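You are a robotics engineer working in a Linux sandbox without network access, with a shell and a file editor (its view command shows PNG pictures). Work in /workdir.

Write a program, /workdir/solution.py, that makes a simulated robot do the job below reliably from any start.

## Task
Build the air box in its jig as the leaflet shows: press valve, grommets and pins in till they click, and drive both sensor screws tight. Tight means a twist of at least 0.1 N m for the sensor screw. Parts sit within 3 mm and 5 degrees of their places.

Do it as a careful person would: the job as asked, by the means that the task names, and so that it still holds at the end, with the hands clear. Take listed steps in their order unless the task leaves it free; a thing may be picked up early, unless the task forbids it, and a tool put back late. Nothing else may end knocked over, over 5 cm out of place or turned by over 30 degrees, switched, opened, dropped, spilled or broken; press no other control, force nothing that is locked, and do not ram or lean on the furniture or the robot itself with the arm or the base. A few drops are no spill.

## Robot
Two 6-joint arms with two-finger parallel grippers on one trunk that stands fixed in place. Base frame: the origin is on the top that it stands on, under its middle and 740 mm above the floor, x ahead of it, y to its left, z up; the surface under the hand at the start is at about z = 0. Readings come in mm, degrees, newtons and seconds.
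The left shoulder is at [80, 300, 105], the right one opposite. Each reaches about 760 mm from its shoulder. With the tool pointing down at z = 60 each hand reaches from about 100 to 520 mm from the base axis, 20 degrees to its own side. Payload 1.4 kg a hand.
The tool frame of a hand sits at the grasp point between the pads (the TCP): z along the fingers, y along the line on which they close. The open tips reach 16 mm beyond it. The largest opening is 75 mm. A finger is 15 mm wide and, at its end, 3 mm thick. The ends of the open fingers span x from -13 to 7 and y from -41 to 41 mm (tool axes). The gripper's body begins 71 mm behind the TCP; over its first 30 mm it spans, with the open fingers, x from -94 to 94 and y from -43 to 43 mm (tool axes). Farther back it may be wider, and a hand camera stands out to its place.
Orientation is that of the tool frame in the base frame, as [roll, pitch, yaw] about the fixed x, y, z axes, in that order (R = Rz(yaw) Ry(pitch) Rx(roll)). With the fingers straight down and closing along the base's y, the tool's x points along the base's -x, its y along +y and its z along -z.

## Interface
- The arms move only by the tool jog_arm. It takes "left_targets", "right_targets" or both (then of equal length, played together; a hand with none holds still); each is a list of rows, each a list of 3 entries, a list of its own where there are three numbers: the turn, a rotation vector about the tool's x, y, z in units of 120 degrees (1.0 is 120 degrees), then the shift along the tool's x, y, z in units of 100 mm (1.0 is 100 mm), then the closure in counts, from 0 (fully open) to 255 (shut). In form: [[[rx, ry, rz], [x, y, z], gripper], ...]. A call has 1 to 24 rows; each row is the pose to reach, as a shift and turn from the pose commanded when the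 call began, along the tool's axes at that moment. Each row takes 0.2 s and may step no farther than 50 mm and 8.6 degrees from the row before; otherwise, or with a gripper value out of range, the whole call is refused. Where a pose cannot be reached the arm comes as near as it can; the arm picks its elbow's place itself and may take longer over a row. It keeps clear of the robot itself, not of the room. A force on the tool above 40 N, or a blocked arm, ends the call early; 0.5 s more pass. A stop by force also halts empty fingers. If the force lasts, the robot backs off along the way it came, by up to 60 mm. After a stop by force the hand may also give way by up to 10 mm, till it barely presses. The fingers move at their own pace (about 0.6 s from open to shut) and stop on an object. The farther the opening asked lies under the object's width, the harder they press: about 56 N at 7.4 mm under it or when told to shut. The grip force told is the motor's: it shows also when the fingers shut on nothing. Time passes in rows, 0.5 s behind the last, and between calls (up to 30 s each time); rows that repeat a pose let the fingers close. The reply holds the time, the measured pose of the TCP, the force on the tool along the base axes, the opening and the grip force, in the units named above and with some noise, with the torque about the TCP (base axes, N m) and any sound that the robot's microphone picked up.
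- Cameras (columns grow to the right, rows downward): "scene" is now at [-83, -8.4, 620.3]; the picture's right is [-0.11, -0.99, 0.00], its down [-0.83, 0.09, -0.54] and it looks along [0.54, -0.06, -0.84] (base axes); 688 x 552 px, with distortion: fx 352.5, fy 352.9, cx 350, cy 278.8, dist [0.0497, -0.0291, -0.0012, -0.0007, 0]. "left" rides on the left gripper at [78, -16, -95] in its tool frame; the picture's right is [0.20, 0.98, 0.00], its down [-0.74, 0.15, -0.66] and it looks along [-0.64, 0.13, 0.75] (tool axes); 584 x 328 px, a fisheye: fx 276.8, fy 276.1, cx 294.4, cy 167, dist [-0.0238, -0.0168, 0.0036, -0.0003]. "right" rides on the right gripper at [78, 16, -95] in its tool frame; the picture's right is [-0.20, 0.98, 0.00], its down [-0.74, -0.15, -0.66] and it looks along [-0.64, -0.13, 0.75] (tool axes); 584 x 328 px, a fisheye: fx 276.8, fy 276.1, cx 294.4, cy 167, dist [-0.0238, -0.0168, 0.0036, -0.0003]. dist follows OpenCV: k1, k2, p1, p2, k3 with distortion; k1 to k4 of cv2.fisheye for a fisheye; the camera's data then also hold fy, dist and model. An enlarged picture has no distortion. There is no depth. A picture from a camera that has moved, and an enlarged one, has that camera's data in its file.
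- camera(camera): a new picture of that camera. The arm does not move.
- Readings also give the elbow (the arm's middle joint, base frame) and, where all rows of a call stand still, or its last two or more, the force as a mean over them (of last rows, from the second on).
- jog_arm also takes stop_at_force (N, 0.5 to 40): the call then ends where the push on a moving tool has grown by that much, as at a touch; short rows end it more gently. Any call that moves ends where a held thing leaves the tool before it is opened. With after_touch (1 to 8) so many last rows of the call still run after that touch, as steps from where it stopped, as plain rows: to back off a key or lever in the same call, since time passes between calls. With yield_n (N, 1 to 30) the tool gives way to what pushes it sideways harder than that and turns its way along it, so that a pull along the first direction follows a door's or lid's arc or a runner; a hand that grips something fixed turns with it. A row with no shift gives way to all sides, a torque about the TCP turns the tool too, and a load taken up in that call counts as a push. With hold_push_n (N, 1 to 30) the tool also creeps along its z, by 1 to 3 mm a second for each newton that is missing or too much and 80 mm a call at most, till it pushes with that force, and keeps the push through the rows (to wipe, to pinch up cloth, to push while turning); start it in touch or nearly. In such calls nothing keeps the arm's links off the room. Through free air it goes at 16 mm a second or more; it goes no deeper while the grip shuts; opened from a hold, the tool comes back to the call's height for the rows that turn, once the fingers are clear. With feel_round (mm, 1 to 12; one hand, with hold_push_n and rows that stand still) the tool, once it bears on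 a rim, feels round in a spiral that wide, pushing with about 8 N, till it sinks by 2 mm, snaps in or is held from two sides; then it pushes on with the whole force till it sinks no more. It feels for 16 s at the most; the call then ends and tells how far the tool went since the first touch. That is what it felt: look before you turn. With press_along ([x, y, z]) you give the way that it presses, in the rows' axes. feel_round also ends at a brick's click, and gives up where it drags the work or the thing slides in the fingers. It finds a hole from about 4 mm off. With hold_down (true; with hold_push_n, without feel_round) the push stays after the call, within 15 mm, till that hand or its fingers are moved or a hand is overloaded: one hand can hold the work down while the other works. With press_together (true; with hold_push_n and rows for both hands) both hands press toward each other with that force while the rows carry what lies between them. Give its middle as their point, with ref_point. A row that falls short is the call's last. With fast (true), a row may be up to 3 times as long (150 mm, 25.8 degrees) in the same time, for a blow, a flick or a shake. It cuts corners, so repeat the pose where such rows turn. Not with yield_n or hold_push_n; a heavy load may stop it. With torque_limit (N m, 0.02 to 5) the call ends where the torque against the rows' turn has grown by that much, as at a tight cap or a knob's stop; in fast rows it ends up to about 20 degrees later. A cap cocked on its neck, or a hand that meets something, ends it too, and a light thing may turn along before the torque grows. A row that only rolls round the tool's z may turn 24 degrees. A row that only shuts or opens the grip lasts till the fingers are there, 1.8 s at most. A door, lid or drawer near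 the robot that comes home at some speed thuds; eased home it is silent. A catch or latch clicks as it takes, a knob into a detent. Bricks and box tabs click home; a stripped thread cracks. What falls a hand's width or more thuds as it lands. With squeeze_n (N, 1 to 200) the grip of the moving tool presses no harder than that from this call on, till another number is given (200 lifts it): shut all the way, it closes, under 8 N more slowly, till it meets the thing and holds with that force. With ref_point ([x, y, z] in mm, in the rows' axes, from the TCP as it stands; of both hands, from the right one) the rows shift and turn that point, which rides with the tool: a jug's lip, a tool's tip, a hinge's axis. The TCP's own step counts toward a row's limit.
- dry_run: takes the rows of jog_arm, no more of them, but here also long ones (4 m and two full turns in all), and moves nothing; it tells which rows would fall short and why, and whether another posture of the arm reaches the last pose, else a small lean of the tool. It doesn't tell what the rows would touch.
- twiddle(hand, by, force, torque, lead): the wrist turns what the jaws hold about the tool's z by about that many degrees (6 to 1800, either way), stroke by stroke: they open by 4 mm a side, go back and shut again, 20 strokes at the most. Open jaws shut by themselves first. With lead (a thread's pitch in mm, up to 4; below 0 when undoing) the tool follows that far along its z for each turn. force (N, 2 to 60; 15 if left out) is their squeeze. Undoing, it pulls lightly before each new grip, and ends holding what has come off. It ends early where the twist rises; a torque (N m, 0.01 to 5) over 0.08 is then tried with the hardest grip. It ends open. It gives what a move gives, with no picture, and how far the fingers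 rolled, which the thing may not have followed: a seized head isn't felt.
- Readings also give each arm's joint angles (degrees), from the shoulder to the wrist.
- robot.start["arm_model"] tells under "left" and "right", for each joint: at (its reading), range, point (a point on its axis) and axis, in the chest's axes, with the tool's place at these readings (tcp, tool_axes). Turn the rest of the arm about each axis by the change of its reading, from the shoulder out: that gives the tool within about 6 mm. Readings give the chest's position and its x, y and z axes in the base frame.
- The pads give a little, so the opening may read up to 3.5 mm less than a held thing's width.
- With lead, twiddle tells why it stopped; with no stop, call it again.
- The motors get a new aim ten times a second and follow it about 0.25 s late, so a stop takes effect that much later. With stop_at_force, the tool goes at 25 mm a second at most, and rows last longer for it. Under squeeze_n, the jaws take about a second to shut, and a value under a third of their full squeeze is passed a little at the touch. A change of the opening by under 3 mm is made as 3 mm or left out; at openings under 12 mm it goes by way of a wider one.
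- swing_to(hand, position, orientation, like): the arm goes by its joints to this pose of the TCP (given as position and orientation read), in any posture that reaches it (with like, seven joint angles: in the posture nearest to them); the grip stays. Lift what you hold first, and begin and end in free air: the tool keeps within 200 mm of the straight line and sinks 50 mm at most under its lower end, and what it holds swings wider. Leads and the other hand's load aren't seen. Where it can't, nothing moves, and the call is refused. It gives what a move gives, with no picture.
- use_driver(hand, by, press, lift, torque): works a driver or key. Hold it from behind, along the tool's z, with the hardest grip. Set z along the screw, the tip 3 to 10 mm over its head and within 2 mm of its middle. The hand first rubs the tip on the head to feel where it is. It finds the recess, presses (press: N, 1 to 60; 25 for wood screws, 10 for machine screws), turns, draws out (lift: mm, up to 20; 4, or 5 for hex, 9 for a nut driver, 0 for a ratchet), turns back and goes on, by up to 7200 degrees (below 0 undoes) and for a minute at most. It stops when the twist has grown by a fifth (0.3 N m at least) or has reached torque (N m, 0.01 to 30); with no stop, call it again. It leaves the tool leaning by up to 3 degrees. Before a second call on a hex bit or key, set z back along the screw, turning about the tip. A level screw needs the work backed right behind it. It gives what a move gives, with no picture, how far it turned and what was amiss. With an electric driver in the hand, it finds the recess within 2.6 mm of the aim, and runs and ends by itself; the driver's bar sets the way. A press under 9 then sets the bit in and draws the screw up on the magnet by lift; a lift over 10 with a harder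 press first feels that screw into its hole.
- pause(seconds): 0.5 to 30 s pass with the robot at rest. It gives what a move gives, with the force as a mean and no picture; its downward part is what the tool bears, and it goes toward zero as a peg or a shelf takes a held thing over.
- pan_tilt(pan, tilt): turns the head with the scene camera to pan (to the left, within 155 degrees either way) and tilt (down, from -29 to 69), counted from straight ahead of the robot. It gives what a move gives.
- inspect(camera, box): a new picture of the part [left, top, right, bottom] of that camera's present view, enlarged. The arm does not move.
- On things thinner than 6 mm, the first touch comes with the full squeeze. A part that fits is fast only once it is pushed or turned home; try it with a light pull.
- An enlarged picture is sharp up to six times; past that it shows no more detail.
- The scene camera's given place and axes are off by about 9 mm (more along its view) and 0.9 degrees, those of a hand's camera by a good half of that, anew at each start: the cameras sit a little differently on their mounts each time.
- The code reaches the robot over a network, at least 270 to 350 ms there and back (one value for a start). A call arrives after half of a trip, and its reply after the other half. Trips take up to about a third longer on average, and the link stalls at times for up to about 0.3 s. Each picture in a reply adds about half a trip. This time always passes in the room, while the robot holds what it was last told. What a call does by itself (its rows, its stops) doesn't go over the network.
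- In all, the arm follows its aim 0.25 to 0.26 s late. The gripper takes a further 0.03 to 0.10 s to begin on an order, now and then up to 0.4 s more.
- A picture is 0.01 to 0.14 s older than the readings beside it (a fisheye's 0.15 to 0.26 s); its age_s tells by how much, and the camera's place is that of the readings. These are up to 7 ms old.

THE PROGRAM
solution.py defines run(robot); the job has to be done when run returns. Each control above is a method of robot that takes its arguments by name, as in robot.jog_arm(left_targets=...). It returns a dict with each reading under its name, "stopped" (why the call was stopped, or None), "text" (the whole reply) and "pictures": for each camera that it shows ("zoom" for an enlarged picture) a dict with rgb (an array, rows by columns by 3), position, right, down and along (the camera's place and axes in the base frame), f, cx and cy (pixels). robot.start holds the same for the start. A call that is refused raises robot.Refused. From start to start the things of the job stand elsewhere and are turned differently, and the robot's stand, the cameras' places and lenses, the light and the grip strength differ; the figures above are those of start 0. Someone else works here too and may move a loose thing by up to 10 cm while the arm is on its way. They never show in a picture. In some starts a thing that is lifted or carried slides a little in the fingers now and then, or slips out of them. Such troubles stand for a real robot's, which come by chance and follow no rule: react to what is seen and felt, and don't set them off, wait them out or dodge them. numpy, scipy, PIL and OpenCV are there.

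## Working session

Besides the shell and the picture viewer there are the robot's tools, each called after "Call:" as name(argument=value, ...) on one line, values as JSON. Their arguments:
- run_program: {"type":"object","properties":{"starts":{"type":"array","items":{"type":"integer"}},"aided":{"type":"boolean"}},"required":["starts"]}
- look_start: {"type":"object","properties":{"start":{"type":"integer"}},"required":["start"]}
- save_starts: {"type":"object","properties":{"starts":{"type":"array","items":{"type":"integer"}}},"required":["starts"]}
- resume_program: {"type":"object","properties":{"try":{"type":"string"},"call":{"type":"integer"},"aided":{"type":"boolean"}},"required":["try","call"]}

Start 0 reads:
time_s: 0.0
left_position: [398.3, 294.1, 117.5]
left_orientation: [-179.5, -0.1, -179.8]
left_contact_force: [0.0, -0.1, -0.2]
left_moment: [-0.03, 0.02, 0.02]
left_width: 75.1
left_gripper_force: 0.0
left_joint angles: [0.6, 24.8, 0.0, 76.0, 79.3, 89.5, 0.8]
left_elbow: [191.0, 299.0, 345.0]
right_position: [397.8, -294.5, 125.2]
right_orientation: [179.3, -0.6, 179.7]
right_contact_force: [1.1, -0.4, 0.6]
right_moment: [0.05, -0.03, -0.01]
right_width: 75.1
right_gripper_force: 0.0
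right_joint angles: [0.5, 25.3, 0.0, 73.6, 81.7, 89.3, 0.8]
right_elbow: [193.2, -299.0, 343.9]
chest position: [-0.0, 0.0, 105.2]
chest axes: [[1.0, 0.0, 0.0], [0.0, 1.0, 0.0], [0.0, 0.0, 1.0]]
head pan, tilt: [-6.3, 57.1]
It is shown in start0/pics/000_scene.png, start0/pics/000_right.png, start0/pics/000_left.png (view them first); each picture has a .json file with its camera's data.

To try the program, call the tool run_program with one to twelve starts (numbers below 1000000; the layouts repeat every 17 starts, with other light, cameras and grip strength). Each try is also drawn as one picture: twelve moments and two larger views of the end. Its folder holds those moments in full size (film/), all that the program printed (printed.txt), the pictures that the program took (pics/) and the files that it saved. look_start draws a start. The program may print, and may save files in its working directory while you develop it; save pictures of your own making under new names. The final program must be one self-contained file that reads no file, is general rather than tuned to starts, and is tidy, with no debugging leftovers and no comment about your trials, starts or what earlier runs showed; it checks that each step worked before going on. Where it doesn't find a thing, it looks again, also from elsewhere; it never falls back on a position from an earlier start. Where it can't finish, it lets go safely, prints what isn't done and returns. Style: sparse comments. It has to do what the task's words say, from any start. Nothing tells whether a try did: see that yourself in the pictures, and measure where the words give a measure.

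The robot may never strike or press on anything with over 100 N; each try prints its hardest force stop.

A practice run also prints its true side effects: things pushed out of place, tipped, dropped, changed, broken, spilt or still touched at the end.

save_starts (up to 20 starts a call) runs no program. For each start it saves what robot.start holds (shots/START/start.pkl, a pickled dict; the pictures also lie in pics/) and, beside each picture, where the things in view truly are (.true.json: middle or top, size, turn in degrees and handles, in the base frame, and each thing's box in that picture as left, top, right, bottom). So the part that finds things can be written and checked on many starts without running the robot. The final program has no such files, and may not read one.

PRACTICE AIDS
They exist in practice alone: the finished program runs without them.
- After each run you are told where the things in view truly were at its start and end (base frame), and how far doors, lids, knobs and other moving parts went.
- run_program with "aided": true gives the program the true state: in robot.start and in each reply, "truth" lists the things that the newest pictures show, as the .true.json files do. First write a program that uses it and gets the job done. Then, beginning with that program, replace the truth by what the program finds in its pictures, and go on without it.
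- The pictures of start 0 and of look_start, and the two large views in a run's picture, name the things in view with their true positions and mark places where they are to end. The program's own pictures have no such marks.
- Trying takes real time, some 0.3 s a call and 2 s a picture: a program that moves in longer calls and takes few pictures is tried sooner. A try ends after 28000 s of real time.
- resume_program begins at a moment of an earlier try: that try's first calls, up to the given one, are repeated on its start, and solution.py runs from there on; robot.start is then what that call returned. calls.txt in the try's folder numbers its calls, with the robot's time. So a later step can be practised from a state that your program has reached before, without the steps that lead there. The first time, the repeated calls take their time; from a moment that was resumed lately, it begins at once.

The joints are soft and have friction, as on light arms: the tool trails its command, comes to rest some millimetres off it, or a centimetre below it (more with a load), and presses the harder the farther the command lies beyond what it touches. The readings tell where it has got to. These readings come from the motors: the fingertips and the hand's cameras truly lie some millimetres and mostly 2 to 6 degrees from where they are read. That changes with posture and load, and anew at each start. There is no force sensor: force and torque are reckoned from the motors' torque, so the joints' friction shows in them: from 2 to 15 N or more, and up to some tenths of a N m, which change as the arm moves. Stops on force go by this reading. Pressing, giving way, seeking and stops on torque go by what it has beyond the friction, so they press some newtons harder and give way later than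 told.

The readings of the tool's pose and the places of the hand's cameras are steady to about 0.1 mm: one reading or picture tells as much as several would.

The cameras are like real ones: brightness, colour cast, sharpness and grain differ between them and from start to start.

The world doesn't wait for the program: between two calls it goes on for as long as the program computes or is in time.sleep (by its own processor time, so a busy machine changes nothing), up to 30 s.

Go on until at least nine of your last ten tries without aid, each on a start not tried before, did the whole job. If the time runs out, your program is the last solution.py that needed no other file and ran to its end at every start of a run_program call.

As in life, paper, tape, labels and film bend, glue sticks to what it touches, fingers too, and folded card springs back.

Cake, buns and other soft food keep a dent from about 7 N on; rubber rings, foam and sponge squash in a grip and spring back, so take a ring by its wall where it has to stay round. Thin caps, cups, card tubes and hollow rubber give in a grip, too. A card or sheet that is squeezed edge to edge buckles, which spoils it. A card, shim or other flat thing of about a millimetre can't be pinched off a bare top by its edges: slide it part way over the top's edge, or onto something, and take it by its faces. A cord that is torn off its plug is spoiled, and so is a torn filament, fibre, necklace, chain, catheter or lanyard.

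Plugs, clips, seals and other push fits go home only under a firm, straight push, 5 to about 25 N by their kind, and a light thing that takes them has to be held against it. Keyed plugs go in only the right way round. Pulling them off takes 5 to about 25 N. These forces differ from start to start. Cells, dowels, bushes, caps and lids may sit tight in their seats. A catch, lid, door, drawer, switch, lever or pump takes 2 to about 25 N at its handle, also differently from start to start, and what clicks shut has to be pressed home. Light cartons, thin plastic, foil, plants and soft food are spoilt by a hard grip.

```bash
cd /workdir; ls -laR . | head -50; cat start0/pics/*.json; nproc; free -g; python3 -V
```

```text
.:
total 16
drwxr-xr-x  4 agent agent 4096 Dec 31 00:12 .
drwxr-xr-x 22 root  root  4096 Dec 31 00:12 ..
drwxr-xr-x  2 agent agent 4096 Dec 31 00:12 pics
drwxr-xr-x  3 agent agent 4096 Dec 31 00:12 start0

./pics:
total 8
drwxr-xr-x 2 agent agent 4096 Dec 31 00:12 .
drwxr-xr-x 4 agent agent 4096 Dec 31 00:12 ..

./start0:
total 12
drwxr-xr-x 3 agent agent 4096 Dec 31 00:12 .
drwxr-xr-x 4 agent agent 4096 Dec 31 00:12 ..
drwxr-xr-x 2 agent agent 4096 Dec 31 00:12 pics

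./start0/pics:
total 1128
drwxr-xr-x 2 agent agent   4096 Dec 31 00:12 .
drwxr-xr-x 3 agent agent   4096 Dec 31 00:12 ..
-rw-r--r-- 1 agent agent    272 Jan  1  1970 000_left.json
-rw-r--r-- 1 agent agent 230339 Jan  1  1970 000_left.png
-rw-r--r-- 1 agent agent    273 Jan  1  1970 000_right.json
-rw-r--r-- 1 agent agent 269009 Jan  1  1970 000_right.png
-rw-r--r-- 1 agent agent    271 Jan  1  1970 000_scene.json
-rw-r--r-- 1 agent agent 630202 Jan  1  1970 000_scene.png
{"position": [320.5, 278.8, 213.1], "right": [-0.2062, 0.9784, -0.0079], "down": [0.74, 0.1612, 0.6531], "along": [0.6402, 0.1288, -0.7572], "f": 276.8, "cx": 294.4, "cy": 167.0, "fy": 276.1, "dist": [-0.0238, -0.0168, 0.0036, -0.0003], "model": "fisheye", "age_s": 0.197}{"position": [319.9, -279.0, 221.4], "right": [0.2082, 0.978, 0.0098], "down": [0.7449, -0.1651, 0.6464], "along": [0.6338, -0.1273, -0.7629], "f": 276.8, "cx": 294.4, "cy": 167.0, "fy": 276.1, "dist": [-0.0238, -0.0168, 0.0036, -0.0003], "model": "fisheye", "age_s": 0.19}{"position": [-83.0, -8.4, 620.3], "right": [-0.109, -0.994, 0.0], "down": [-0.8346, 0.0915, -0.5432], "along": [0.54, -0.0592, -0.8396], "f": 352.5, "cx": 350.0, "cy": 278.8, "fy": 352.9, "dist": [0.0497, -0.0291, -0.0012, -0.0007, 0], "model": "radial", "age_s": 0.032}2
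               total        used        free      shared  buff/cache   available
Mem:               3           0           3           0           0           3
Swap:              0           0           0
Python 3.13.15
```

View /workdir/start0/pics/000_scene.png

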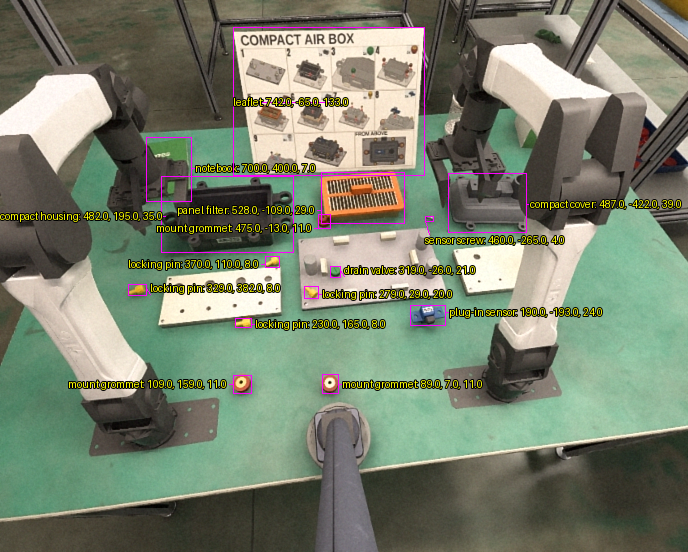

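View /workdir/start0/pics/000_right.png

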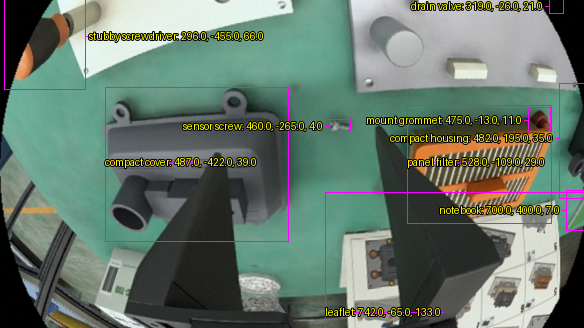

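View /workdir/start0/pics/000_left.png

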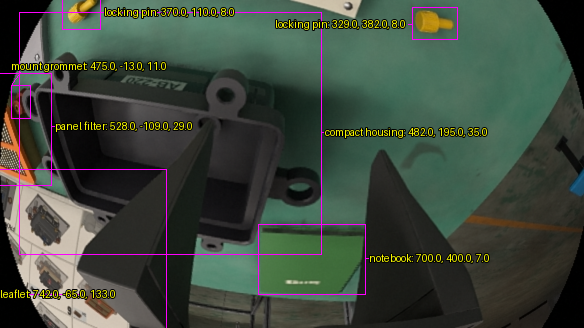

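Call:
save_starts(starts=[0,1,2,3,4,5,6,7,8,9,10,11,12,13,14,15,16])

```text
shots/0: start.pkl, pics/000_scene.true.json, pics/000_right.true.json, pics/000_left.true.json
shots/1: start.pkl, pics/000_scene.true.json, pics/000_right.true.json, pics/000_left.true.json
shots/2: start.pkl, pics/000_scene.true.json, pics/000_right.true.json, pics/000_left.true.json
shots/3: start.pkl, pics/000_scene.true.json, pics/000_right.true.json, pics/000_left.true.json
shots/4: start.pkl, pics/000_scene.true.json, pics/000_right.true.json, pics/000_left.true.json
shots/5: start.pkl, pics/000_scene.true.json, pics/000_right.true.json, pics/000_left.true.json
shots/6: start.pkl, pics/000_scene.true.json, pics/000_right.true.json, pics/000_left.true.json
shots/7: start.pkl, pics/000_scene.true.json, pics/000_right.true.json, pics/000_left.true.json
shots/8: start.pkl, pics/000_scene.true.json, pics/000_right.true.json, pics/000_left.true.json
shots/9: start.pkl, pics/000_scene.true.json, pics/000_right.true.json, pics/000_left.true.json
shots/10: start.pkl, pics/000_scene.true.json, pics/000_right.true.json, pics/000_left.true.json
shots/11: start.pkl, pics/000_scene.true.json, pics/000_right.true.json, pics/000_left.true.json
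shots/12: start.pkl, pics/000_scene.true.json, pics/000_right.true.json, pics/000_left.true.json
shots/13: start.pkl, pics/000_scene.true.json, pics/000_right.true.json, pics/000_left.true.json
shots/14: start.pkl, pics/000_scene.true.json, pics/000_right.true.json, pics/000_left.true.json
shots/15: start.pkl, pics/000_scene.true.json, pics/000_right.true.json, pics/000_left.true.json
shots/16: start.pkl, pics/000_scene.true.json, pics/000_right.true.json, pics/000_left.true.json
```

```bash
cd /workdir; cat > solution.py <<'E'
import numpy as np
def run(robot):
    s=robot.start
    for k,v in s.items():
        if k!='pictures': print(k, v)
    r=robot.inspect(camera='scene', box=[225,20,435,180])
    print(r['text']); print({k:v for k,v in r['pictures']['zoom'].items() if k!='rgb'}, r['pictures']['zoom']['rgb'].shape)
    for b in ([232,42,335,95],[325,42,428,95],[232,85,335,135],[325,85,428,135],[232,125,335,178],[325,125,428,178],[290,215,450,320],[150,250,300,335]):
        r=robot.inspect(camera='scene', box=b)
E
```

```text
(no output)
```

Call:
run_program(starts=[0], aided=true)

```text
start 0: the program ran to its end; ended at 5 s after 9 calls; force stops 0; side effects: none; picture: runs/002_start0/film.png
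truly, at the start (base frame, mm): compact housing middle [482.0, 195.0, 35.0], turned -90.0 degrees; panel filter middle [528.0, -109.0, 29.0], turned -89.0 degrees; compact cover middle [487.0, -422.0, 39.0], turned -98.0 degrees; plug-in sensor middle [190.0, -193.0, 24.0], turned -86.0 degrees; drain valve middle [319.0, -26.0, 21.0], turned -154.0 degrees; mount grommet middle [475.0, -13.0, 11.0], turned 75.0 degrees; mount grommet middle [89.0, 7.0, 11.0], turned -38.0 degrees; mount grommet middle [109.0, 159.0, 11.0], turned 82.0 degrees; locking pin middle [279.0, 29.0, 20.0], turned 41.0 degrees; locking pin middle [230.0, 165.0, 8.0], turned 93.0 degrees; locking pin middle [329.0, 382.0, 8.0], turned 110.0 degrees; locking pin middle [370.0, 110.0, 8.0], turned 27.0 degrees; sensor screw middle [460.0, -265.0, 4.0], turned 12.0 degrees; stubby screwdriver middle [296.0, -455.0, 66.0], turned -87.0 degrees; notebook middle [700.0, 400.0, 7.0], turned -81.0 degrees; leaflet middle [742.0, -65.0, 133.0], turned -93.0 degrees
truly, at the end (base frame, mm): compact housing middle [482.0, 195.0, 35.0], turned -90.0 degrees; panel filter middle [528.0, -109.0, 29.0], turned -89.0 degrees; compact cover middle [487.0, -422.0, 39.0], turned -98.0 degrees; plug-in sensor middle [190.0, -193.0, 24.0], turned -86.0 degrees; drain valve middle [319.0, -26.0, 21.0], turned -154.0 degrees; mount grommet middle [475.0, -13.0, 11.0], turned 75.0 degrees; mount grommet middle [89.0, 7.0, 11.0], turned -38.0 degrees; mount grommet middle [109.0, 159.0, 11.0], turned 82.0 degrees; locking pin middle [279.0, 29.0, 20.0], turned 41.0 degrees; locking pin middle [230.0, 165.0, 8.0], turned 93.0 degrees; locking pin middle [329.0, 382.0, 8.0], turned 110.0 degrees; locking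 pin middle [370.0, 110.0, 8.0], turned 27.0 degrees; sensor screw middle [460.0, -265.0, 4.0], turned 12.0 degrees; stubby screwdriver middle [296.0, -455.0, 66.0], turned -87.0 degrees; notebook middle [700.0, 400.0, 7.0], turned -81.0 degrees; leaflet middle [742.0, -65.0, 133.0], turned -93.0 degrees
], 'size': [16.0, 16.0, 29.0], 'yaw': 110.0, 'tilt': 90, 'foot_top_z': [0.0, 16.0]}, {'name': 'locking pin', 'centre': [370.0, 110.0, 8.0], 'size': [16.0, 16.0, 29.0], 'yaw': 27.0, 'tilt': 90, 'foot_top_z': [-2.0, 17.0]}, {'name': 'sensor screw', 'centre': [460.0, -265.0, 4.0], 'size': [11.0, 11.0, 18.0], 'yaw': 12.0, 'tilt': 78, 'foot_top_z': [-4.0, 13.0]}, {'name': 'stubby screwdriver', 'centre': [296.0, -455.0, 66.0], 'size': [95.0, 36.0, 33.0], 'yaw': -87.0, 'tilt': 84, 'foot_top_z': [17.0, 115.0], 'handles': [[295.0, -451.0, 92.0]]}, {'name': 'notebook', 'centre': [700.0, 400.0, 7.0], 'size': [155.0, 210.0, 13.0], 'yaw': -81.0, 'tilt': 0, 'foot_top_z': [0.0, 13.0]}, {'name': 'leaflet', 'centre': [742.0, -65.0, 133.0], 'size': [420.0, 193.0, 265.0], 'yaw': -93.0, 'tilt': 0, 'foot_top_z': [0.0, 265.0]}]
arm_model {'left': {'at': [0.61, 24.8, 0.0, 76.0, 79.31, 89.46, 0.78], 'range': [[-148.0, 173.0], [-88.0, 118.0], [0.0, 0.0], [2.0, 175.0], [-88.0, 88.0], [2.0, 178.0], [-118.0, 118.0]], 'point': [[60.0, 300.0, -40.9], [80.0, 299.8, 0.0], [80.0, 299.8, 0.0], [190.7, 298.6, 239.7], [442.6, 295.9, 252.7], [482.0, 295.5, 178.6], [442.4, 295.6, 143.4]], 'axis': [[0.0, 0.0, -1.0], [0.0106, 0.9999, 0.0], [0.0, 0.0, 0.0], [0.0106, 0.9999, 0.0], [0.0106, 0.9999, 0.0], [0.9999, -0.0106, -0.0019], [0.002, 0.0094, 1.0]], 'slides': [False, False, False, False, False, False, False], 'tcp': [398.2, 294.2, 12.5], 'tool_axes': [[-1.0, -0.0031, 0.002], [-0.0031, 1.0, -0.0093], [-0.002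, -0.0094, -1.0]]}, 'right': {'at': [0.49, 25.31, 0.0, 73.59, 81.66, 89.31, 0.8], 'range': [[-148.0, 173.0], [-88.0, 118.0], [0.0, 0.0], [2.0, 175.0], [-88.0, 88.0], [2.0, 178.0], [-118.0, 118.0]], 'point': [[60.0, -300.0, -40.9], [80.0, -299.8, 0.0], [80.0, -299.8, 0.0], [192.9, -298.8, 238.7], [444.2, -296.7, 260.1], [483.0, -296.4, 185.7], [443.1, -296.3, 150.8]], 'axis': [[0.0, 0.0, 1.0], [-0.0085, 1.0, 0.0], [0.0, 0.0, 0.0], [-0.0085, 1.0, 0.0], [-0.0085, 1.0, 0.0], [-0.9999, -0.0085, 0.0098], [-0.0099, 0.012, -0.9999]], 'slides': [False, False, False, False, False, False, False], 'tcp': [397.8, -294.5, 20.2], 'tool_axes': [[-0.9999, 0.0055, 0.01], [0.0056, 0.9999, 0.0119], [-0.0099, 0.012, -0.9999]]}}
3.30 times; it has an f, cx and cy of its own
{'position': array([-83. ,  -8.4, 620.3]), 'right': array([-0.109, -0.994,  0.   ]), 'down': array([-0.8346,  0.0915, -0.5432]), 'along': array([ 0.54  , -0.0592, -0.8396]), 'f': 1164.8, 'cx': 408.7, 'cy': 853.5, 'age_s': 0.042} (548, 688, 3)
```

```bash
cd /workdir; ls -R runs | head -60; cat runs/002_start0/calls.txt; cat runs/002_start0/printed.txt | head -30 | cut -c1-3000; cat shots/0/pics/000_scene.true.json
```

```text
runs:
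002_start0

runs/002_start0:
calls.txt
film
film.png
pics
printed.txt
solution.py

runs/002_start0/film:
00_0s.png
01_0s.png
02_0s.png
03_0s.png
04_0s.png
05_0s.png
06_5s.png
07_5s.png
08_5s.png
09_5s.png
10_5s.png
11_5s.png

runs/002_start0/pics:
000_left.json
000_left.png
000_right.json
000_right.png
000_scene.json
000_scene.png
001_zoom.json
001_zoom.png
002_zoom.json
002_zoom.png
003_zoom.json
003_zoom.png
004_zoom.json
004_zoom.png
005_zoom.json
005_zoom.png
006_zoom.json
006_zoom.png
007_zoom.json
007_zoom.png
008_zoom.json
008_zoom.png
009_zoom.json
009_zoom.png
1 0.2 s inspect
2 0.8 s inspect
3 1.3 s inspect
4 1.9 s inspect
5 2.5 s inspect
6 3.1 s inspect
7 3.7 s inspect
8 4.3 s inspect
9 4.9 s inspect
stopped None
text time_s: 0.0
left_position: [398.3, 294.1, 117.5]
left_orientation: [-179.5, -0.1, -179.8]
left_contact_force: [0.0, -0.1, -0.2]
left_moment: [-0.03, 0.02, 0.02]
left_width: 75.1
left_gripper_force: 0.0
left_joint angles: [0.6, 24.8, 0.0, 76.0, 79.3, 89.5, 0.8]
left_elbow: [191.0, 299.0, 345.0]
right_position: [397.8, -294.5, 125.2]
right_orientation: [179.3, -0.6, 179.7]
right_contact_force: [1.1, -0.4, 0.6]
right_moment: [0.05, -0.03, -0.01]
right_width: 75.1
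right_gripper_force: 0.0
right_joint angles: [0.5, 25.3, 0.0, 73.6, 81.7, 89.3, 0.8]
right_elbow: [193.2, -299.0, 343.9]
chest position: [-0.0, 0.0, 105.2]
chest axes: [[1.0, 0.0, 0.0], [0.0, 1.0, 0.0], [0.0, 0.0, 1.0]]
head pan, tilt: [-6.3, 57.1]
time_s 0.0
left_position [398.3, 294.1, 117.5]
left_orientation [-179.5, -0.1, -179.8]
left_contact_force [0.0, -0.1, -0.2]
left_moment [-0.03, 0.02, 0.02]
left_width 75.1
left_gripper_force 0.0
left_joint angles [0.6, 24.8, 0.0, 76.0, 79.3, 89.5, 0.8]
left_elbow [191.0, 299.0, 345.0]
{"time_s": 0.0, "things": [{"name": "compact housing", "centre": [482.0, 195.0, 35.0], "size": [282.0, 185.0, 70.0], "yaw": -90.0, "tilt": 0, "foot_top_z": [0.0, 70.0], "box": [161, 176, 293, 252]}, {"name": "panel filter", "centre": [528.0, -109.0, 29.0], "size": [186.0, 126.0, 58.0], "yaw": -89.0, "tilt": 0, "foot_top_z": [0.0, 58.0], "box": [321, 172, 404, 223]}, {"name": "compact cover", "centre": [487.0, -422.0, 39.0], "size": [196.0, 182.0, 79.0], "yaw": -98.0, "tilt": 0, "foot_top_z": [0.0, 79.0], "box": [448, 173, 526, 232]}, {"name": "plug-in sensor", "centre": [190.0, -193.0, 24.0], "size": [64.0, 35.0, 48.0], "yaw": -86.0, "tilt": 0, "foot_top_z": [0.0, 48.0], "box": [410, 305, 445, 325]}, {"name": "drain valve", "centre": [319.0, -26.0, 21.0], "size": [22.0, 22.0, 18.0], "yaw": -154.0, "tilt": 0, "foot_top_z": [12.0, 30.0], "box": [330, 266, 340, 277]}, {"name": "mount grommet", "centre": [475.0, -13.0, 11.0], "size": [29.0, 28.0, 22.0], "yaw": 75.0, "tilt": 180, "foot_top_z": [0.0, 23.0], "box": [318, 214, 330, 228]}, {"name": "mount grommet", "centre": [89.0, 7.0, 11.0], "size": [29.0, 28.0, 22.0], "yaw": -38.0, "tilt": 0, "foot_top_z": [0.0, 23.0], "box": [322, 374, 338, 393]}, {"name": "mount grommet", "centre": [109.0, 159.0, 11.0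], "size": [29.0, 28.0, 22.0], "yaw": 82.0, "tilt": 0, "foot_top_z": [0.0, 23.0], "box": [233, 375, 251, 393]}, {"name": "locking pin", "centre": [279.0, 29.0, 20.0], "size": [16.0, 16.0, 29.0], "yaw": 41.0, "tilt": 90, "foot_top_z": [12.0, 28.0], "box": [304, 286, 318, 298]}, {"name": "locking pin", "centre": [230.0, 165.0, 8.0], "size": [16.0, 16.0, 29.0], "yaw": 93.0, "tilt": 90, "foot_top_z": [0.0, 16.0], "box": [235, 318, 251, 327]}, {"name": "locking pin", "centre": [329.0, 382.0, 8.0], "size": [16.0, 16.0, 29.0], "yaw": 110.0, "tilt": 90, "foot_top_z": [0.0, 16.0], "box": [128, 284, 146, 295]}, {"name": "locking pin", "centre": [370.0, 110.0, 8.0], "size": [16.0, 16.0, 29.0], "yaw": 27.0, "tilt": 90, "foot_top_z": [-2.0, 17.0], "box": [265, 256, 279, 267]}, {"name": "sensor screw", "centre": [460.0, -265.0, 4.0], "size": [11.0, 11.0, 18.0], "yaw": 12.0, "tilt": 78, "foot_top_z": [-4.0, 13.0], "box": [425, 216, 433, 221]}, {"name": "stubby screwdriver", "centre": [296.0, -455.0, 66.0], "size": [95.0, 36.0, 33.0], "yaw": -87.0, "tilt": 84, "foot_top_z": [17.0, 115.0], "handles": [[295.0, -451.0, 92.0]]}, {"name": "notebook", "centre": [700.0, 400.0, 7.0], "size": [155.0, 210.0, 13.0], "yaw": -81.0, "tilt": 0, "foot_top_z": [0.0, 13.0], "box": [146, 137, 191, 201]}, {"name": "leaflet", "centre": [742.0, -65.0, 133.0], "size": [420.0, 193.0, 265.0], "yaw": -93.0, "tilt": 0, "foot_top_z": [0.0, 265.0], "box": [233, 27, 424, 175]}]}
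```

View /workdir/runs/002_start0/film.png

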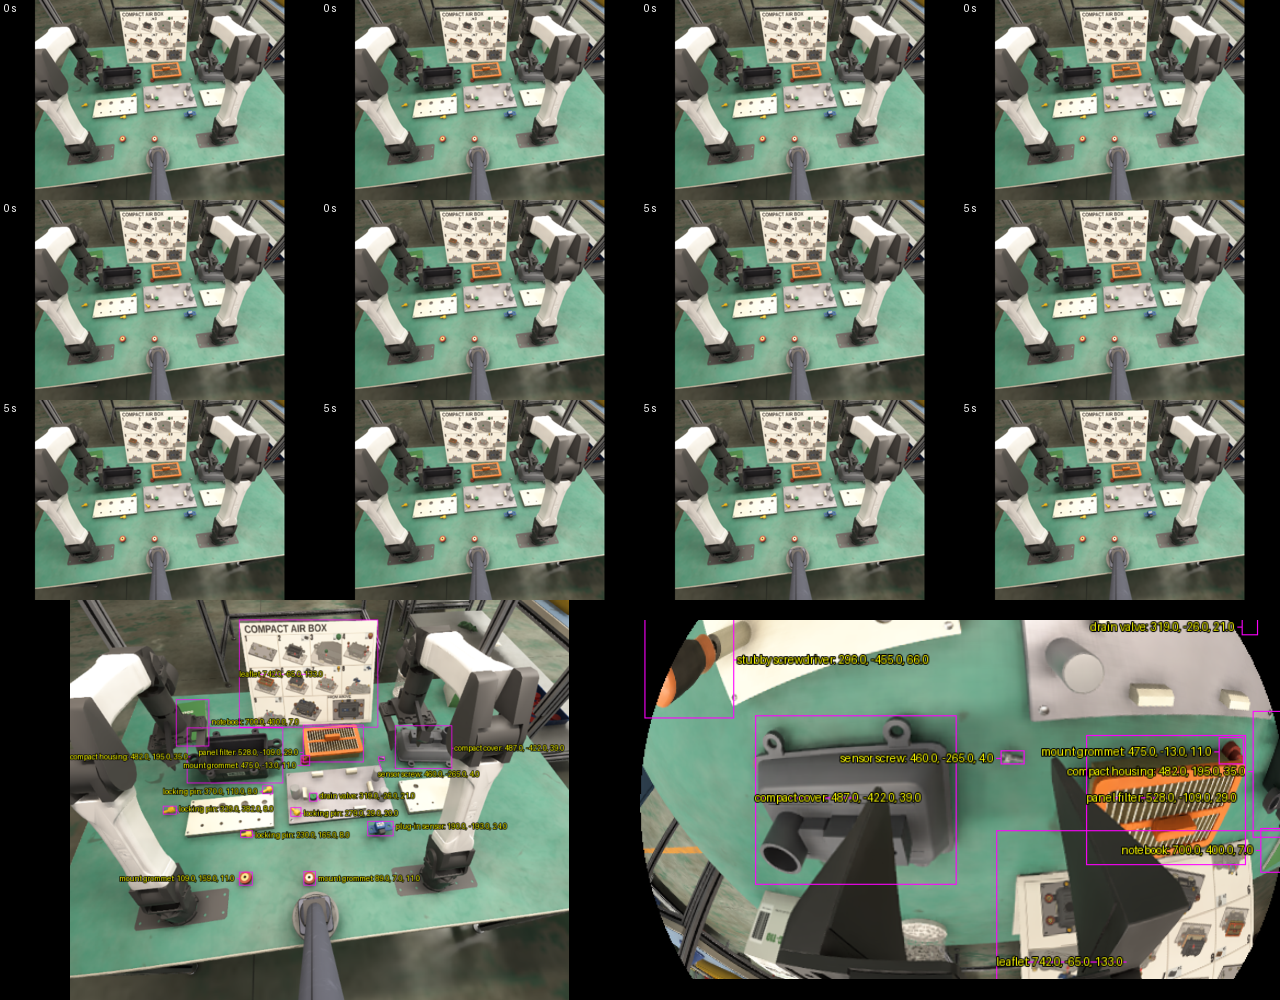

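View /workdir/runs/002_start0/pics/001_zoom.png

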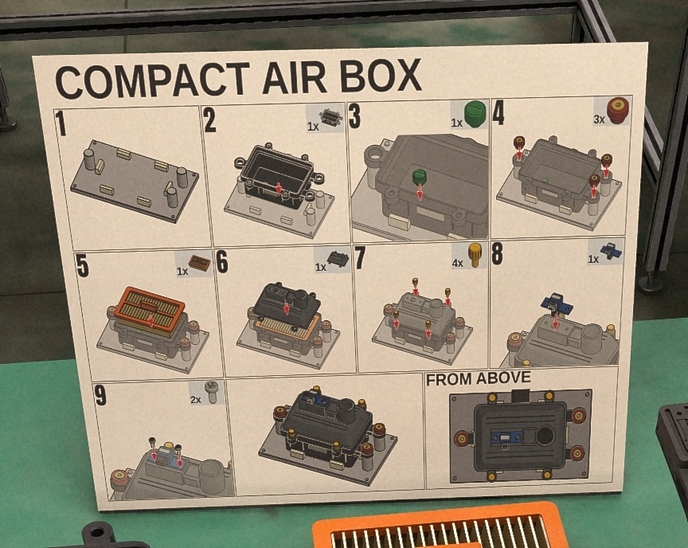

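```bash
cd /workdir; python3 -c "
from PIL import Image
ims=[Image.open(f'runs/002_start0/pics/00{i}_zoom.png') for i in range(2,10)]
print([i.size for i in ims])
W=Image.new('RGB',(1376,1200))
y=0
for k in range(3):
    W.paste(ims[2*k],(0,y));W.paste(ims[2*k+1],(688,y)); y+=ims[2*k].size[1]
W.crop((0,0,1376,y)).save('pics/leaf.png')
W=Image.new('RGB',(1376,552));W.paste(ims[6],(688,0));W.paste(ims[7],(0,0));W.save('pics/jig.png')
"
```

```text
[(688, 548), (688, 548), (688, 548), (688, 548), (688, 548), (688, 548), (688, 548), (688, 548)]
```

View /workdir/pics/leaf.png

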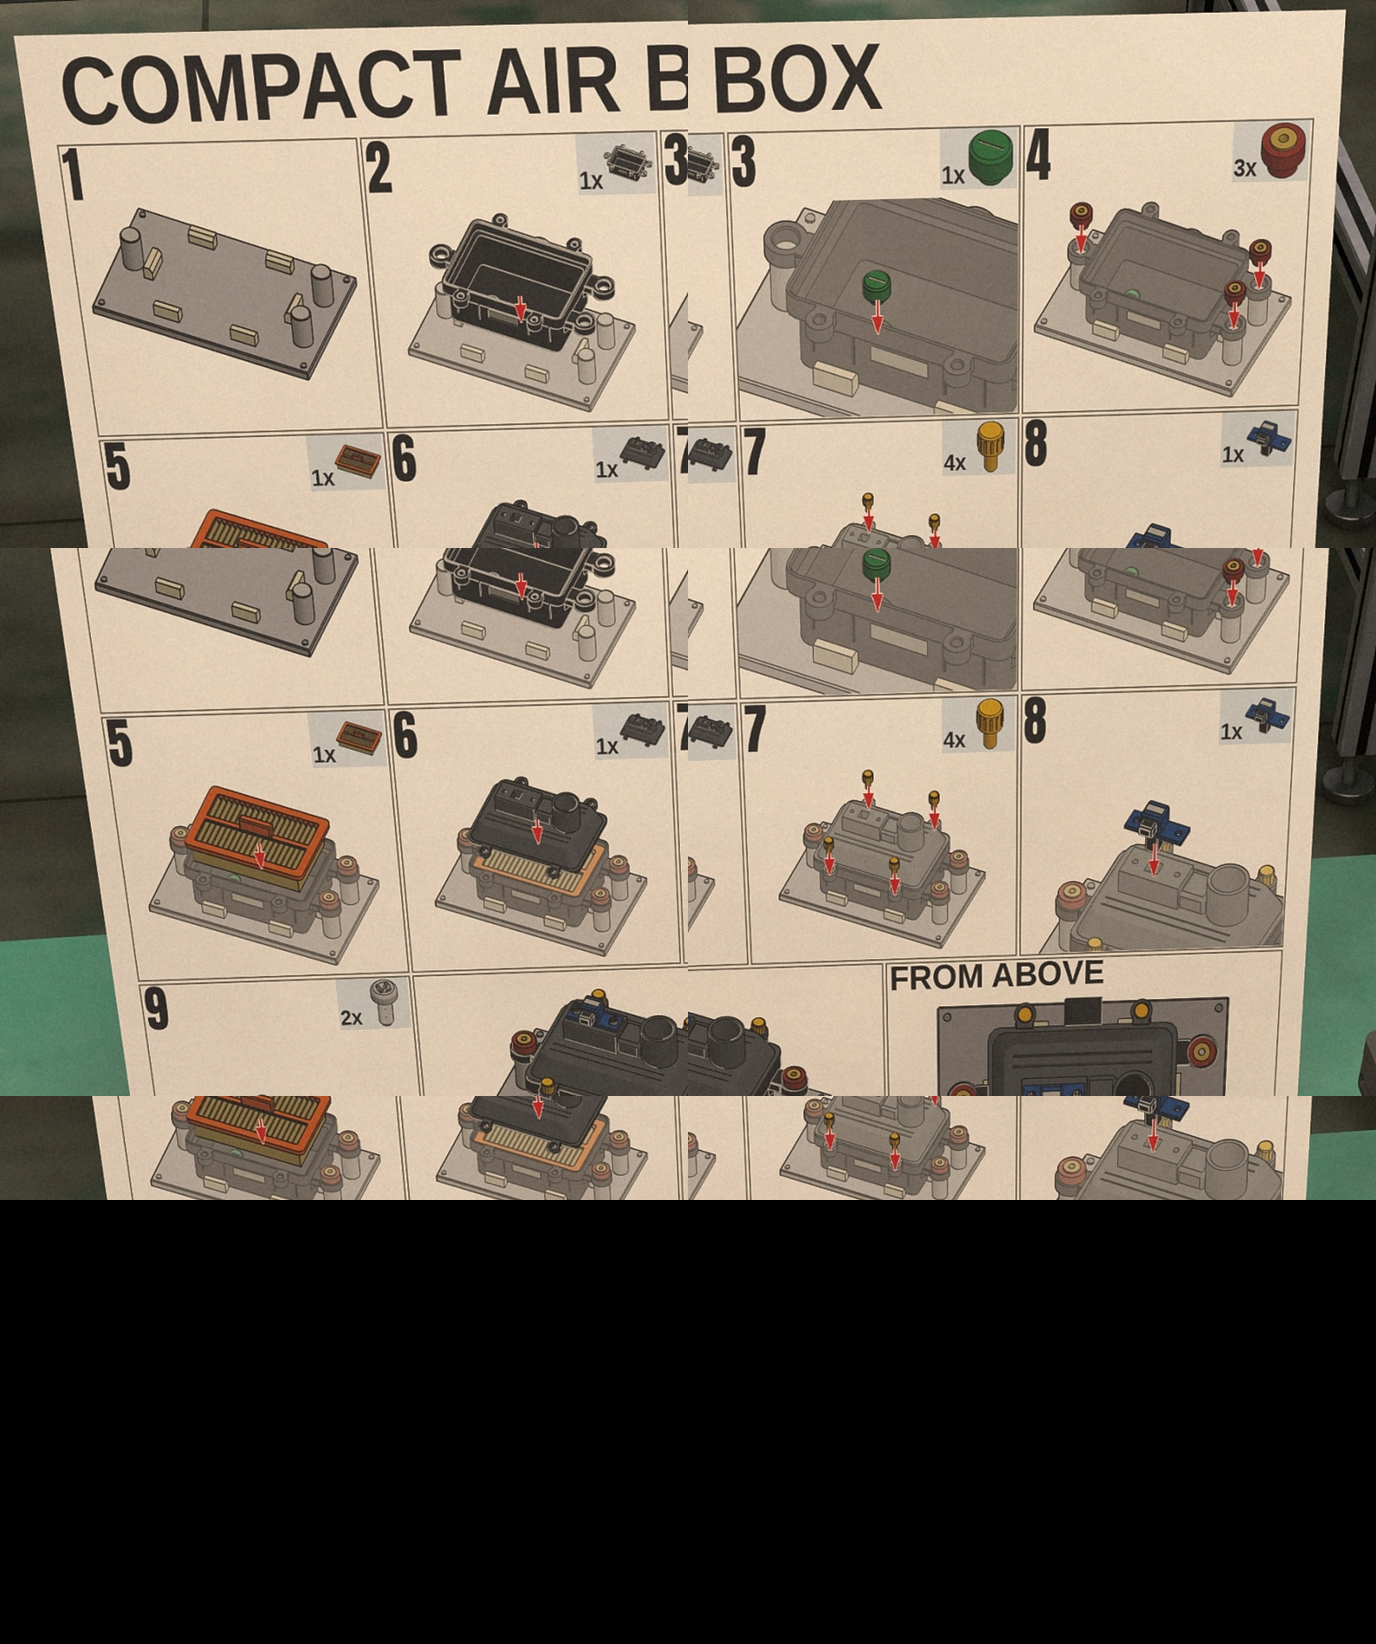

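View /workdir/pics/jig.png

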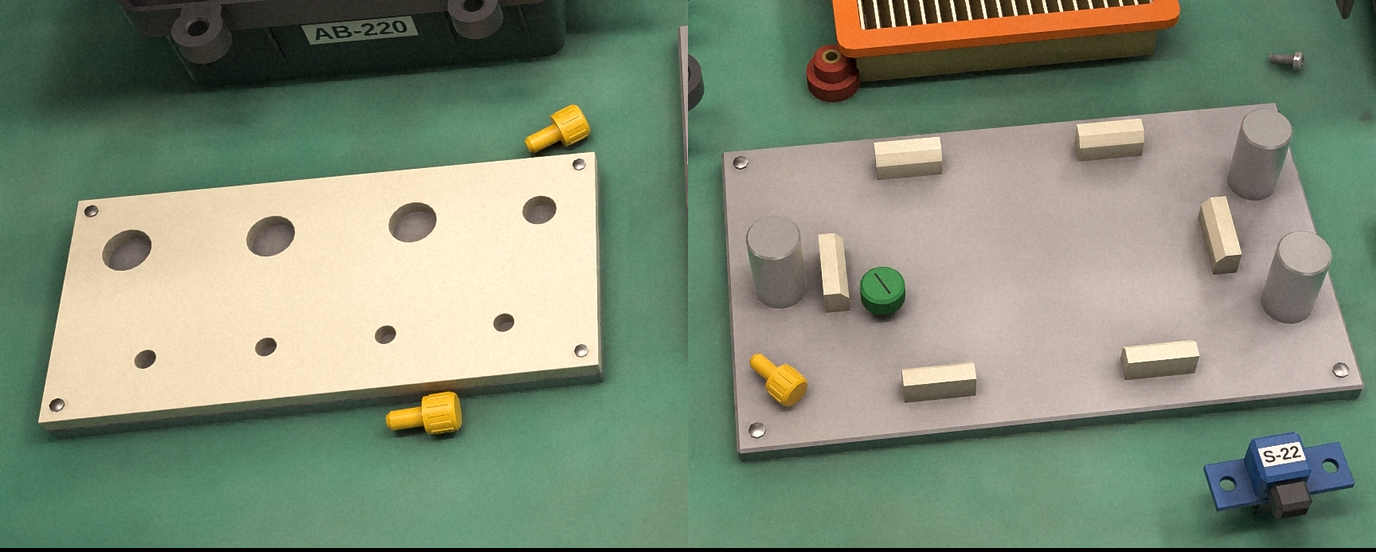

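```bash
cd /workdir; cat > tr.py <<'E'
import json,sys
def truth(s):
    T=[]
    for c in ('scene','left','right'):
        for t in json.load(open(f'shots/{s}/pics/000_{c}.true.json'))['things']:
            if not any(t['name']==u['name'] and t.get('centre')==u.get('centre') for u in T): T.append(t)
    return T
if __name__=='__main__':
    for s in range(17):
        print('--',s)
        print('; '.join(f"{t['name'].split()[-1]} {[int(v) for v in t['centre']]} y{t['yaw']:.0f} t{t['tilt']}" for t in truth(s)))
E
python3 tr.py
python3 -c "
from PIL import Image
for k in range(3):
    W=Image.new('RGB',(688*3,460*2))
    for j in range(6):
        s=k*6+j
        if s>16: break
        W.paste(Image.open(f'shots/{s}/pics/000_scene.png').crop((0,0,688,460)),(688*(j%3),460*(j//3)))
    W.save(f'pics/all{k}.png')
"
```

```text
-- 0
housing [482, 195, 35] y-90 t0; filter [528, -109, 29] y-89 t0; cover [487, -422, 39] y-98 t0; sensor [190, -193, 24] y-86 t0; valve [319, -26, 21] y-154 t0; grommet [475, -13, 11] y75 t180; grommet [89, 7, 11] y-38 t0; grommet [109, 159, 11] y82 t0; pin [279, 29, 20] y41 t90; pin [230, 165, 8] y93 t90; pin [329, 382, 8] y110 t90; pin [370, 110, 8] y27 t90; screw [460, -265, 4] y12 t78; screwdriver [296, -455, 66] y-87 t84; notebook [700, 400, 7] y-81 t0; leaflet [742, -65, 133] y-93 t0
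-- 1
housing [482, 195, 35] y-90 t0; filter [514, -132, 29] y68 t0; cover [454, -428, 39] y79 t0; sensor [330, -126, 36] y-165 t0; valve [276, 373, 9] y174 t0; grommet [359, 419, 11] y132 t0; grommet [210, -49, 11] y166 t0; grommet [160, 245, 11] y89 t0; pin [216, 281, 8] y-131 t90; pin [181, 125, 8] y-150 t90; pin [391, 365, 8] y-14 t90; pin [266, -12, 20] y132 t90; screw [301, -262, 4] y-98 t78; screw [208, -161, 4] y46 t78; screwdriver [296, -455, 66] y-87 t84; notebook [700, 400, 7] y-81 t0
-- 2
housing [482, 95, 35] y-90 t0; filter [515, -200, 29] y173 t0; cover [495, -563, 39] y176 t0; sensor [255, -156, 36] y83 t0; valve [351, -34, 9] y-47 t0; grommet [85, 87, 11] y-66 t0; grommet [85, -2, 11] y173 t0; grommet [118, -54, 11] y-170 t0; pin [164, -137, 8] y-137 t90; pin [228, 25, 8] y67 t90; pin [222, -58, 8] y67 t90; pin [326, -192, 20] y152 t90; screw [380, -196, 16] y-28 t77; screw [189, -327, 4] y-174 t78; screwdriver [296, -555, 66] y-87 t84; notebook [700, 300, 7] y-81 t0
-- 3
housing [458, 609, 35] y89 t0; filter [517, 338, 29] y-2 t0; cover [454, -1, 39] y-94 t0; sensor [179, 213, 24] y157 t0; valve [381, 277, 21] y-65 t0; grommet [252, 752, 11] y124 t0; grommet [189, 635, 11] y139 t0; grommet [120, 442, 11] y22 t0; pin [183, 724, 8] y-14 t90; pin [193, 687, 8] y35 t90; pin [213, 334, 8] y-169 t90; pin [295, 321, 20] y-145 t90; screw [168, 50, 4] y-116 t78; screw [204, 162, 4] y132 t78; screwdriver [296, -55, 66] y-87 t84; leaflet [737, 324, 133] y-93 t0
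-- 4
housing [482, -5, 35] y-90 t0; filter [521, -332, 29] y114 t0; cover [526, -672, 39] y87 t0; sensor [189, -457, 24] y150 t0; valve [361, -138, 9] y144 t0; grommet [323, -297, 23] y156 t0; grommet [374, -37, 13] y-148 t66; grommet [105, -1, 11] y124 t0; pin [369, -89, 8] y-47 t90; pin [224, -86, 8] y56 t90; pin [212, -145, 8] y-23 t90; pin [268, 132, 8] y-146 t90; screw [323, -415, 16] y-72 t77; screw [200, -395, 4] y164 t78; notebook [700, 200, 7] y-81 t0; leaflet [739, -237, 133] y-92 t0
-- 5
housing [480, 544, 35] y-90 t0; filter [541, 113, 29] y108 t0; cover [527, -119, 39] y-172 t0; sensor [169, 89, 24] y133 t0; valve [375, 191, 21] y-66 t0; grommet [340, 253, 23] y173 t0; grommet [80, 608, 11] y133 t0; grommet [211, 220, 11] y60 t0; pin [176, 565, 8] y136 t90; pin [307, 680, 8] y-158 t90; pin [284, 237, 20] y-11 t90; screw [372, 142, 16] y-169 t77; screw [390, 6, 4] y-75 t78; screwdriver [296, -155, 66] y-87 t84; filter [730, -350, 65] y-102 t0; leaflet [755, 194, 133] y-89 t0
-- 6
housing [477, 511, 35] y-92 t0; filter [524, 181, 29] y-92 t0; cover [494, -76, 39] y-86 t0; sensor [183, 84, 24] y-63 t0; valve [177, 172, 9] y107 t0; grommet [384, 696, 11] y-136 t0; grommet [274, 373, 11] y-168 t0; grommet [100, 486, 11] y79 t0; pin [192, 306, 8] y-5 t90; pin [266, 197, 20] y-14 t90; pin [208, 354, 8] y-107 t90; screw [371, -37, 4] y15 t78; screw [309, 124, 16] y-56 t77; screwdriver [296, -155, 66] y-87 t84; leaflet [706, 214, 133] y-90 t0; filter [730, -350, 65] y-102 t0
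-- 7
housing [452, 248, 35] y94 t0; filter [518, -160, 29] y-89 t0; cover [505, -455, 39] y-91 t0; sensor [133, -25, 11] y81 t61; valve [577, 119, 9] y-88 t0; grommet [150, 75, 11] y132 t0; grommet [156, 219, 11] y159 t0; grommet [185, -10, 11] y-174 t0; pin [298, -42, 20] y-52 t90; pin [225, 132, 8] y-90 t90; pin [319, -114, 20] y167 t90; pin [517, 19, 8] y87 t90; screw [304, -151, 16] y-30 t77; screw [174, -195, 4] y-154 t78; screwdriver [296, -455, 66] y-87 t84; notebook [700, 400, 7] y-81 t0
-- 8
housing [482, 345, 35] y-90 t0; filter [521, -4, 29] y-89 t0; cover [567, -276, 39] y-88 t0; sensor [404, 136, 36] y158 t0; grommet [270, 155, 23] y27 t0; grommet [303, 90, 23] y-115 t0; grommet [338, 224, 14] y-78 t78; pin [230, 379, 8] y71 t90; pin [366, 348, 8] y-51 t90; pin [270, 492, 8] y-105 t90; pin [366, 495, 8] y95 t90; screw [305, -13, 16] y178 t77; screw [314, -130, 4] y-79 t78; screwdriver [296, -304, 66] y-92 t84; leaflet [733, 118, 133] y-96 t0; pot [780, -280, 49] y-90 t0
-- 9
housing [432, 145, 35] y-90 t0; filter [486, -272, 29] y104 t0; cover [437, -510, 39] y168 t0; sensor [265, -173, 36] y124 t0; valve [237, -41, 21] y-110 t0; grommet [329, 334, 11] y8 t0; grommet [476, -117, 11] y174 t0; grommet [70, 133, 11] y-34 t0; pin [304, -73, 20] y176 t90; pin [143, 1, 8] y9 t90; pin [470, -19, 8] y-175 t90; pin [342, -22, 20] y-17 t90; screw [272, -109, 16] y44 t77; screw [180, -234, 4] y-110 t78; screwdriver [246, -505, 66] y-87 t84; notebook [650, 350, 7] y-81 t0
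-- 10
housing [464, 220, 35] y-92 t0; filter [527, -58, 29] y-180 t0; cover [506, -460, 39] y-165 t0; sensor [299, -159, 36] y6 t0; valve [288, -91, 21] y94 t0; grommet [321, 409, 11] y59 t0; grommet [379, -2, 23] y-74 t0; grommet [226, 58, 11] y172 t0; pin [223, 344, 8] y-147 t90; pin [222, 220, 8] y-18 t90; pin [200, 257, 8] y96 t90; pin [274, 334, 8] y-16 t90; screw [111, -7, 4] y100 t78; screw [431, -288, 4] y133 t78; screwdriver [296, -455, 66] y-87 t84; notebook [700, 400, 7] y-81 t0
-- 11
housing [432, 145, 35] y-90 t0; filter [511, -119, 29] y-84 t0; cover [496, -452, 39] y7 t0; sensor [151, -475, 24] y47 t0; valve [301, -101, 21] y71 t0; grommet [118, -8, 11] y-62 t0; grommet [265, 346, 11] y38 t0; grommet [147, 107, 11] y-143 t0; pin [242, -53, 20] y-149 t90; pin [163, 227, 8] y70 t90; pin [343, -76, 20] y-110 t90; pin [234, 285, 8] y148 t90; screw [422, -254, 4] y-134 t78; screw [310, -215, 16] y-70 t77; screwdriver [246, -505, 66] y-87 t84; notebook [650, 350, 7] y-81 t0
-- 12
housing [447, 120, 35] y-91 t0; filter [518, -220, 29] y-6 t0; cover [502, -550, 39] y-84 t0; sensor [140, -458, 24] y85 t0; valve [320, -144, 21] y31 t0; grommet [216, 173, 11] y-100 t0; grommet [183, -136, 11] y-141 t0; grommet [608, -64, 11] y-78 t0; pin [197, 240, 8] y179 t90; pin [304, -96, 20] y-98 t90; pin [464, -75, 8] y127 t90; pin [172, 93, 8] y41 t90; screw [353, -206, 16] y153 t77; screw [220, -354, 4] y37 t78; screwdriver [296, -555, 66] y-87 t84; notebook [700, 300, 7] y-81 t0
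-- 13
housing [482, 195, 35] y-90 t0; filter [517, -162, 29] y82 t0; cover [526, -473, 39] y-169 t0; sensor [165, -127, 24] y-71 t0; valve [388, 261, 9] y-101 t180; grommet [151, 185, 11] y99 t0; grommet [163, -44, 11] y39 t0; grommet [332, -169, 23] y-129 t0; pin [255, 373, 8] y-13 t90; pin [335, -36, 20] y-48 t90; pin [203, 119, 8] y93 t90; pin [257, 8, 20] y-144 t90; screw [248, -234, 16] y68 t77; screw [419, -323, 4] y-136 t78; screwdriver [296, -455, 66] y-87 t84; notebook [700, 400, 7] y-81 t0
-- 14
housing [482, 195, 35] y-90 t0; filter [513, -154, 29] y-93 t0; cover [499, -482, 39] y-32 t0; sensor [119, -136, 24] y166 t0; valve [302, -154, 21] y-66 t0; grommet [203, 141, 11] y-168 t0; grommet [382, -28, 23] y28 t0; pin [259, 74, 8] y130 t90; pin [334, 69, 8] y-103 t90; pin [167, 229, 8] y84 t90; pin [371, -150, 20] y25 t90; screw [297, -21, 16] y123 t77; screw [163, -33, 4] y-77 t78; screwdriver [296, -455, 66] y-87 t84; notebook [700, 400, 7] y-81 t0; leaflet [704, -75, 133] y-89 t0
-- 15
housing [482, 195, 35] y-90 t0; filter [509, -117, 29] y-71 t0; cover [470, -415, 39] y44 t0; sensor [360, -169, 36] y-13 t0; valve [202, 333, 9] y-150 t0; grommet [339, 426, 11] y155 t0; grommet [299, -4, 23] y43 t0; grommet [209, -29, 11] y-52 t0; pin [219, 21, 8] y118 t90; pin [357, -112, 20] y-43 t90; pin [174, 143, 8] y112 t90; pin [324, 358, 8] y11 t90; screw [294, -139, 16] y15 t77; screw [175, -250, 4] y143 t78; screwdriver [296, -455, 66] y-87 t84; notebook [700, 400, 7] y-81 t0
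-- 16
housing [461, 115, 35] y-89 t0; filter [551, -144, 29] y-84 t0; cover [493, -443, 39] y114 t0; sensor [420, -211, 36] y-88 t0; valve [199, 53, 9] y-11 t180; grommet [56, 109, 11] y52 t0; grommet [126, -147, 11] y5 t0; grommet [168, 233, 11] y-28 t0; pin [438, -70, 8] y111 t90; pin [299, -31, 8] y163 t90; pin [290, -208, 20] y161 t90; pin [287, -125, 20] y178 t90; screw [209, -389, 4] y137 t78; screw [156, -255, 4] y160 t78; screwdriver [296, -555, 66] y-87 t84; notebook [700, 300, 7] y-81 t0
```

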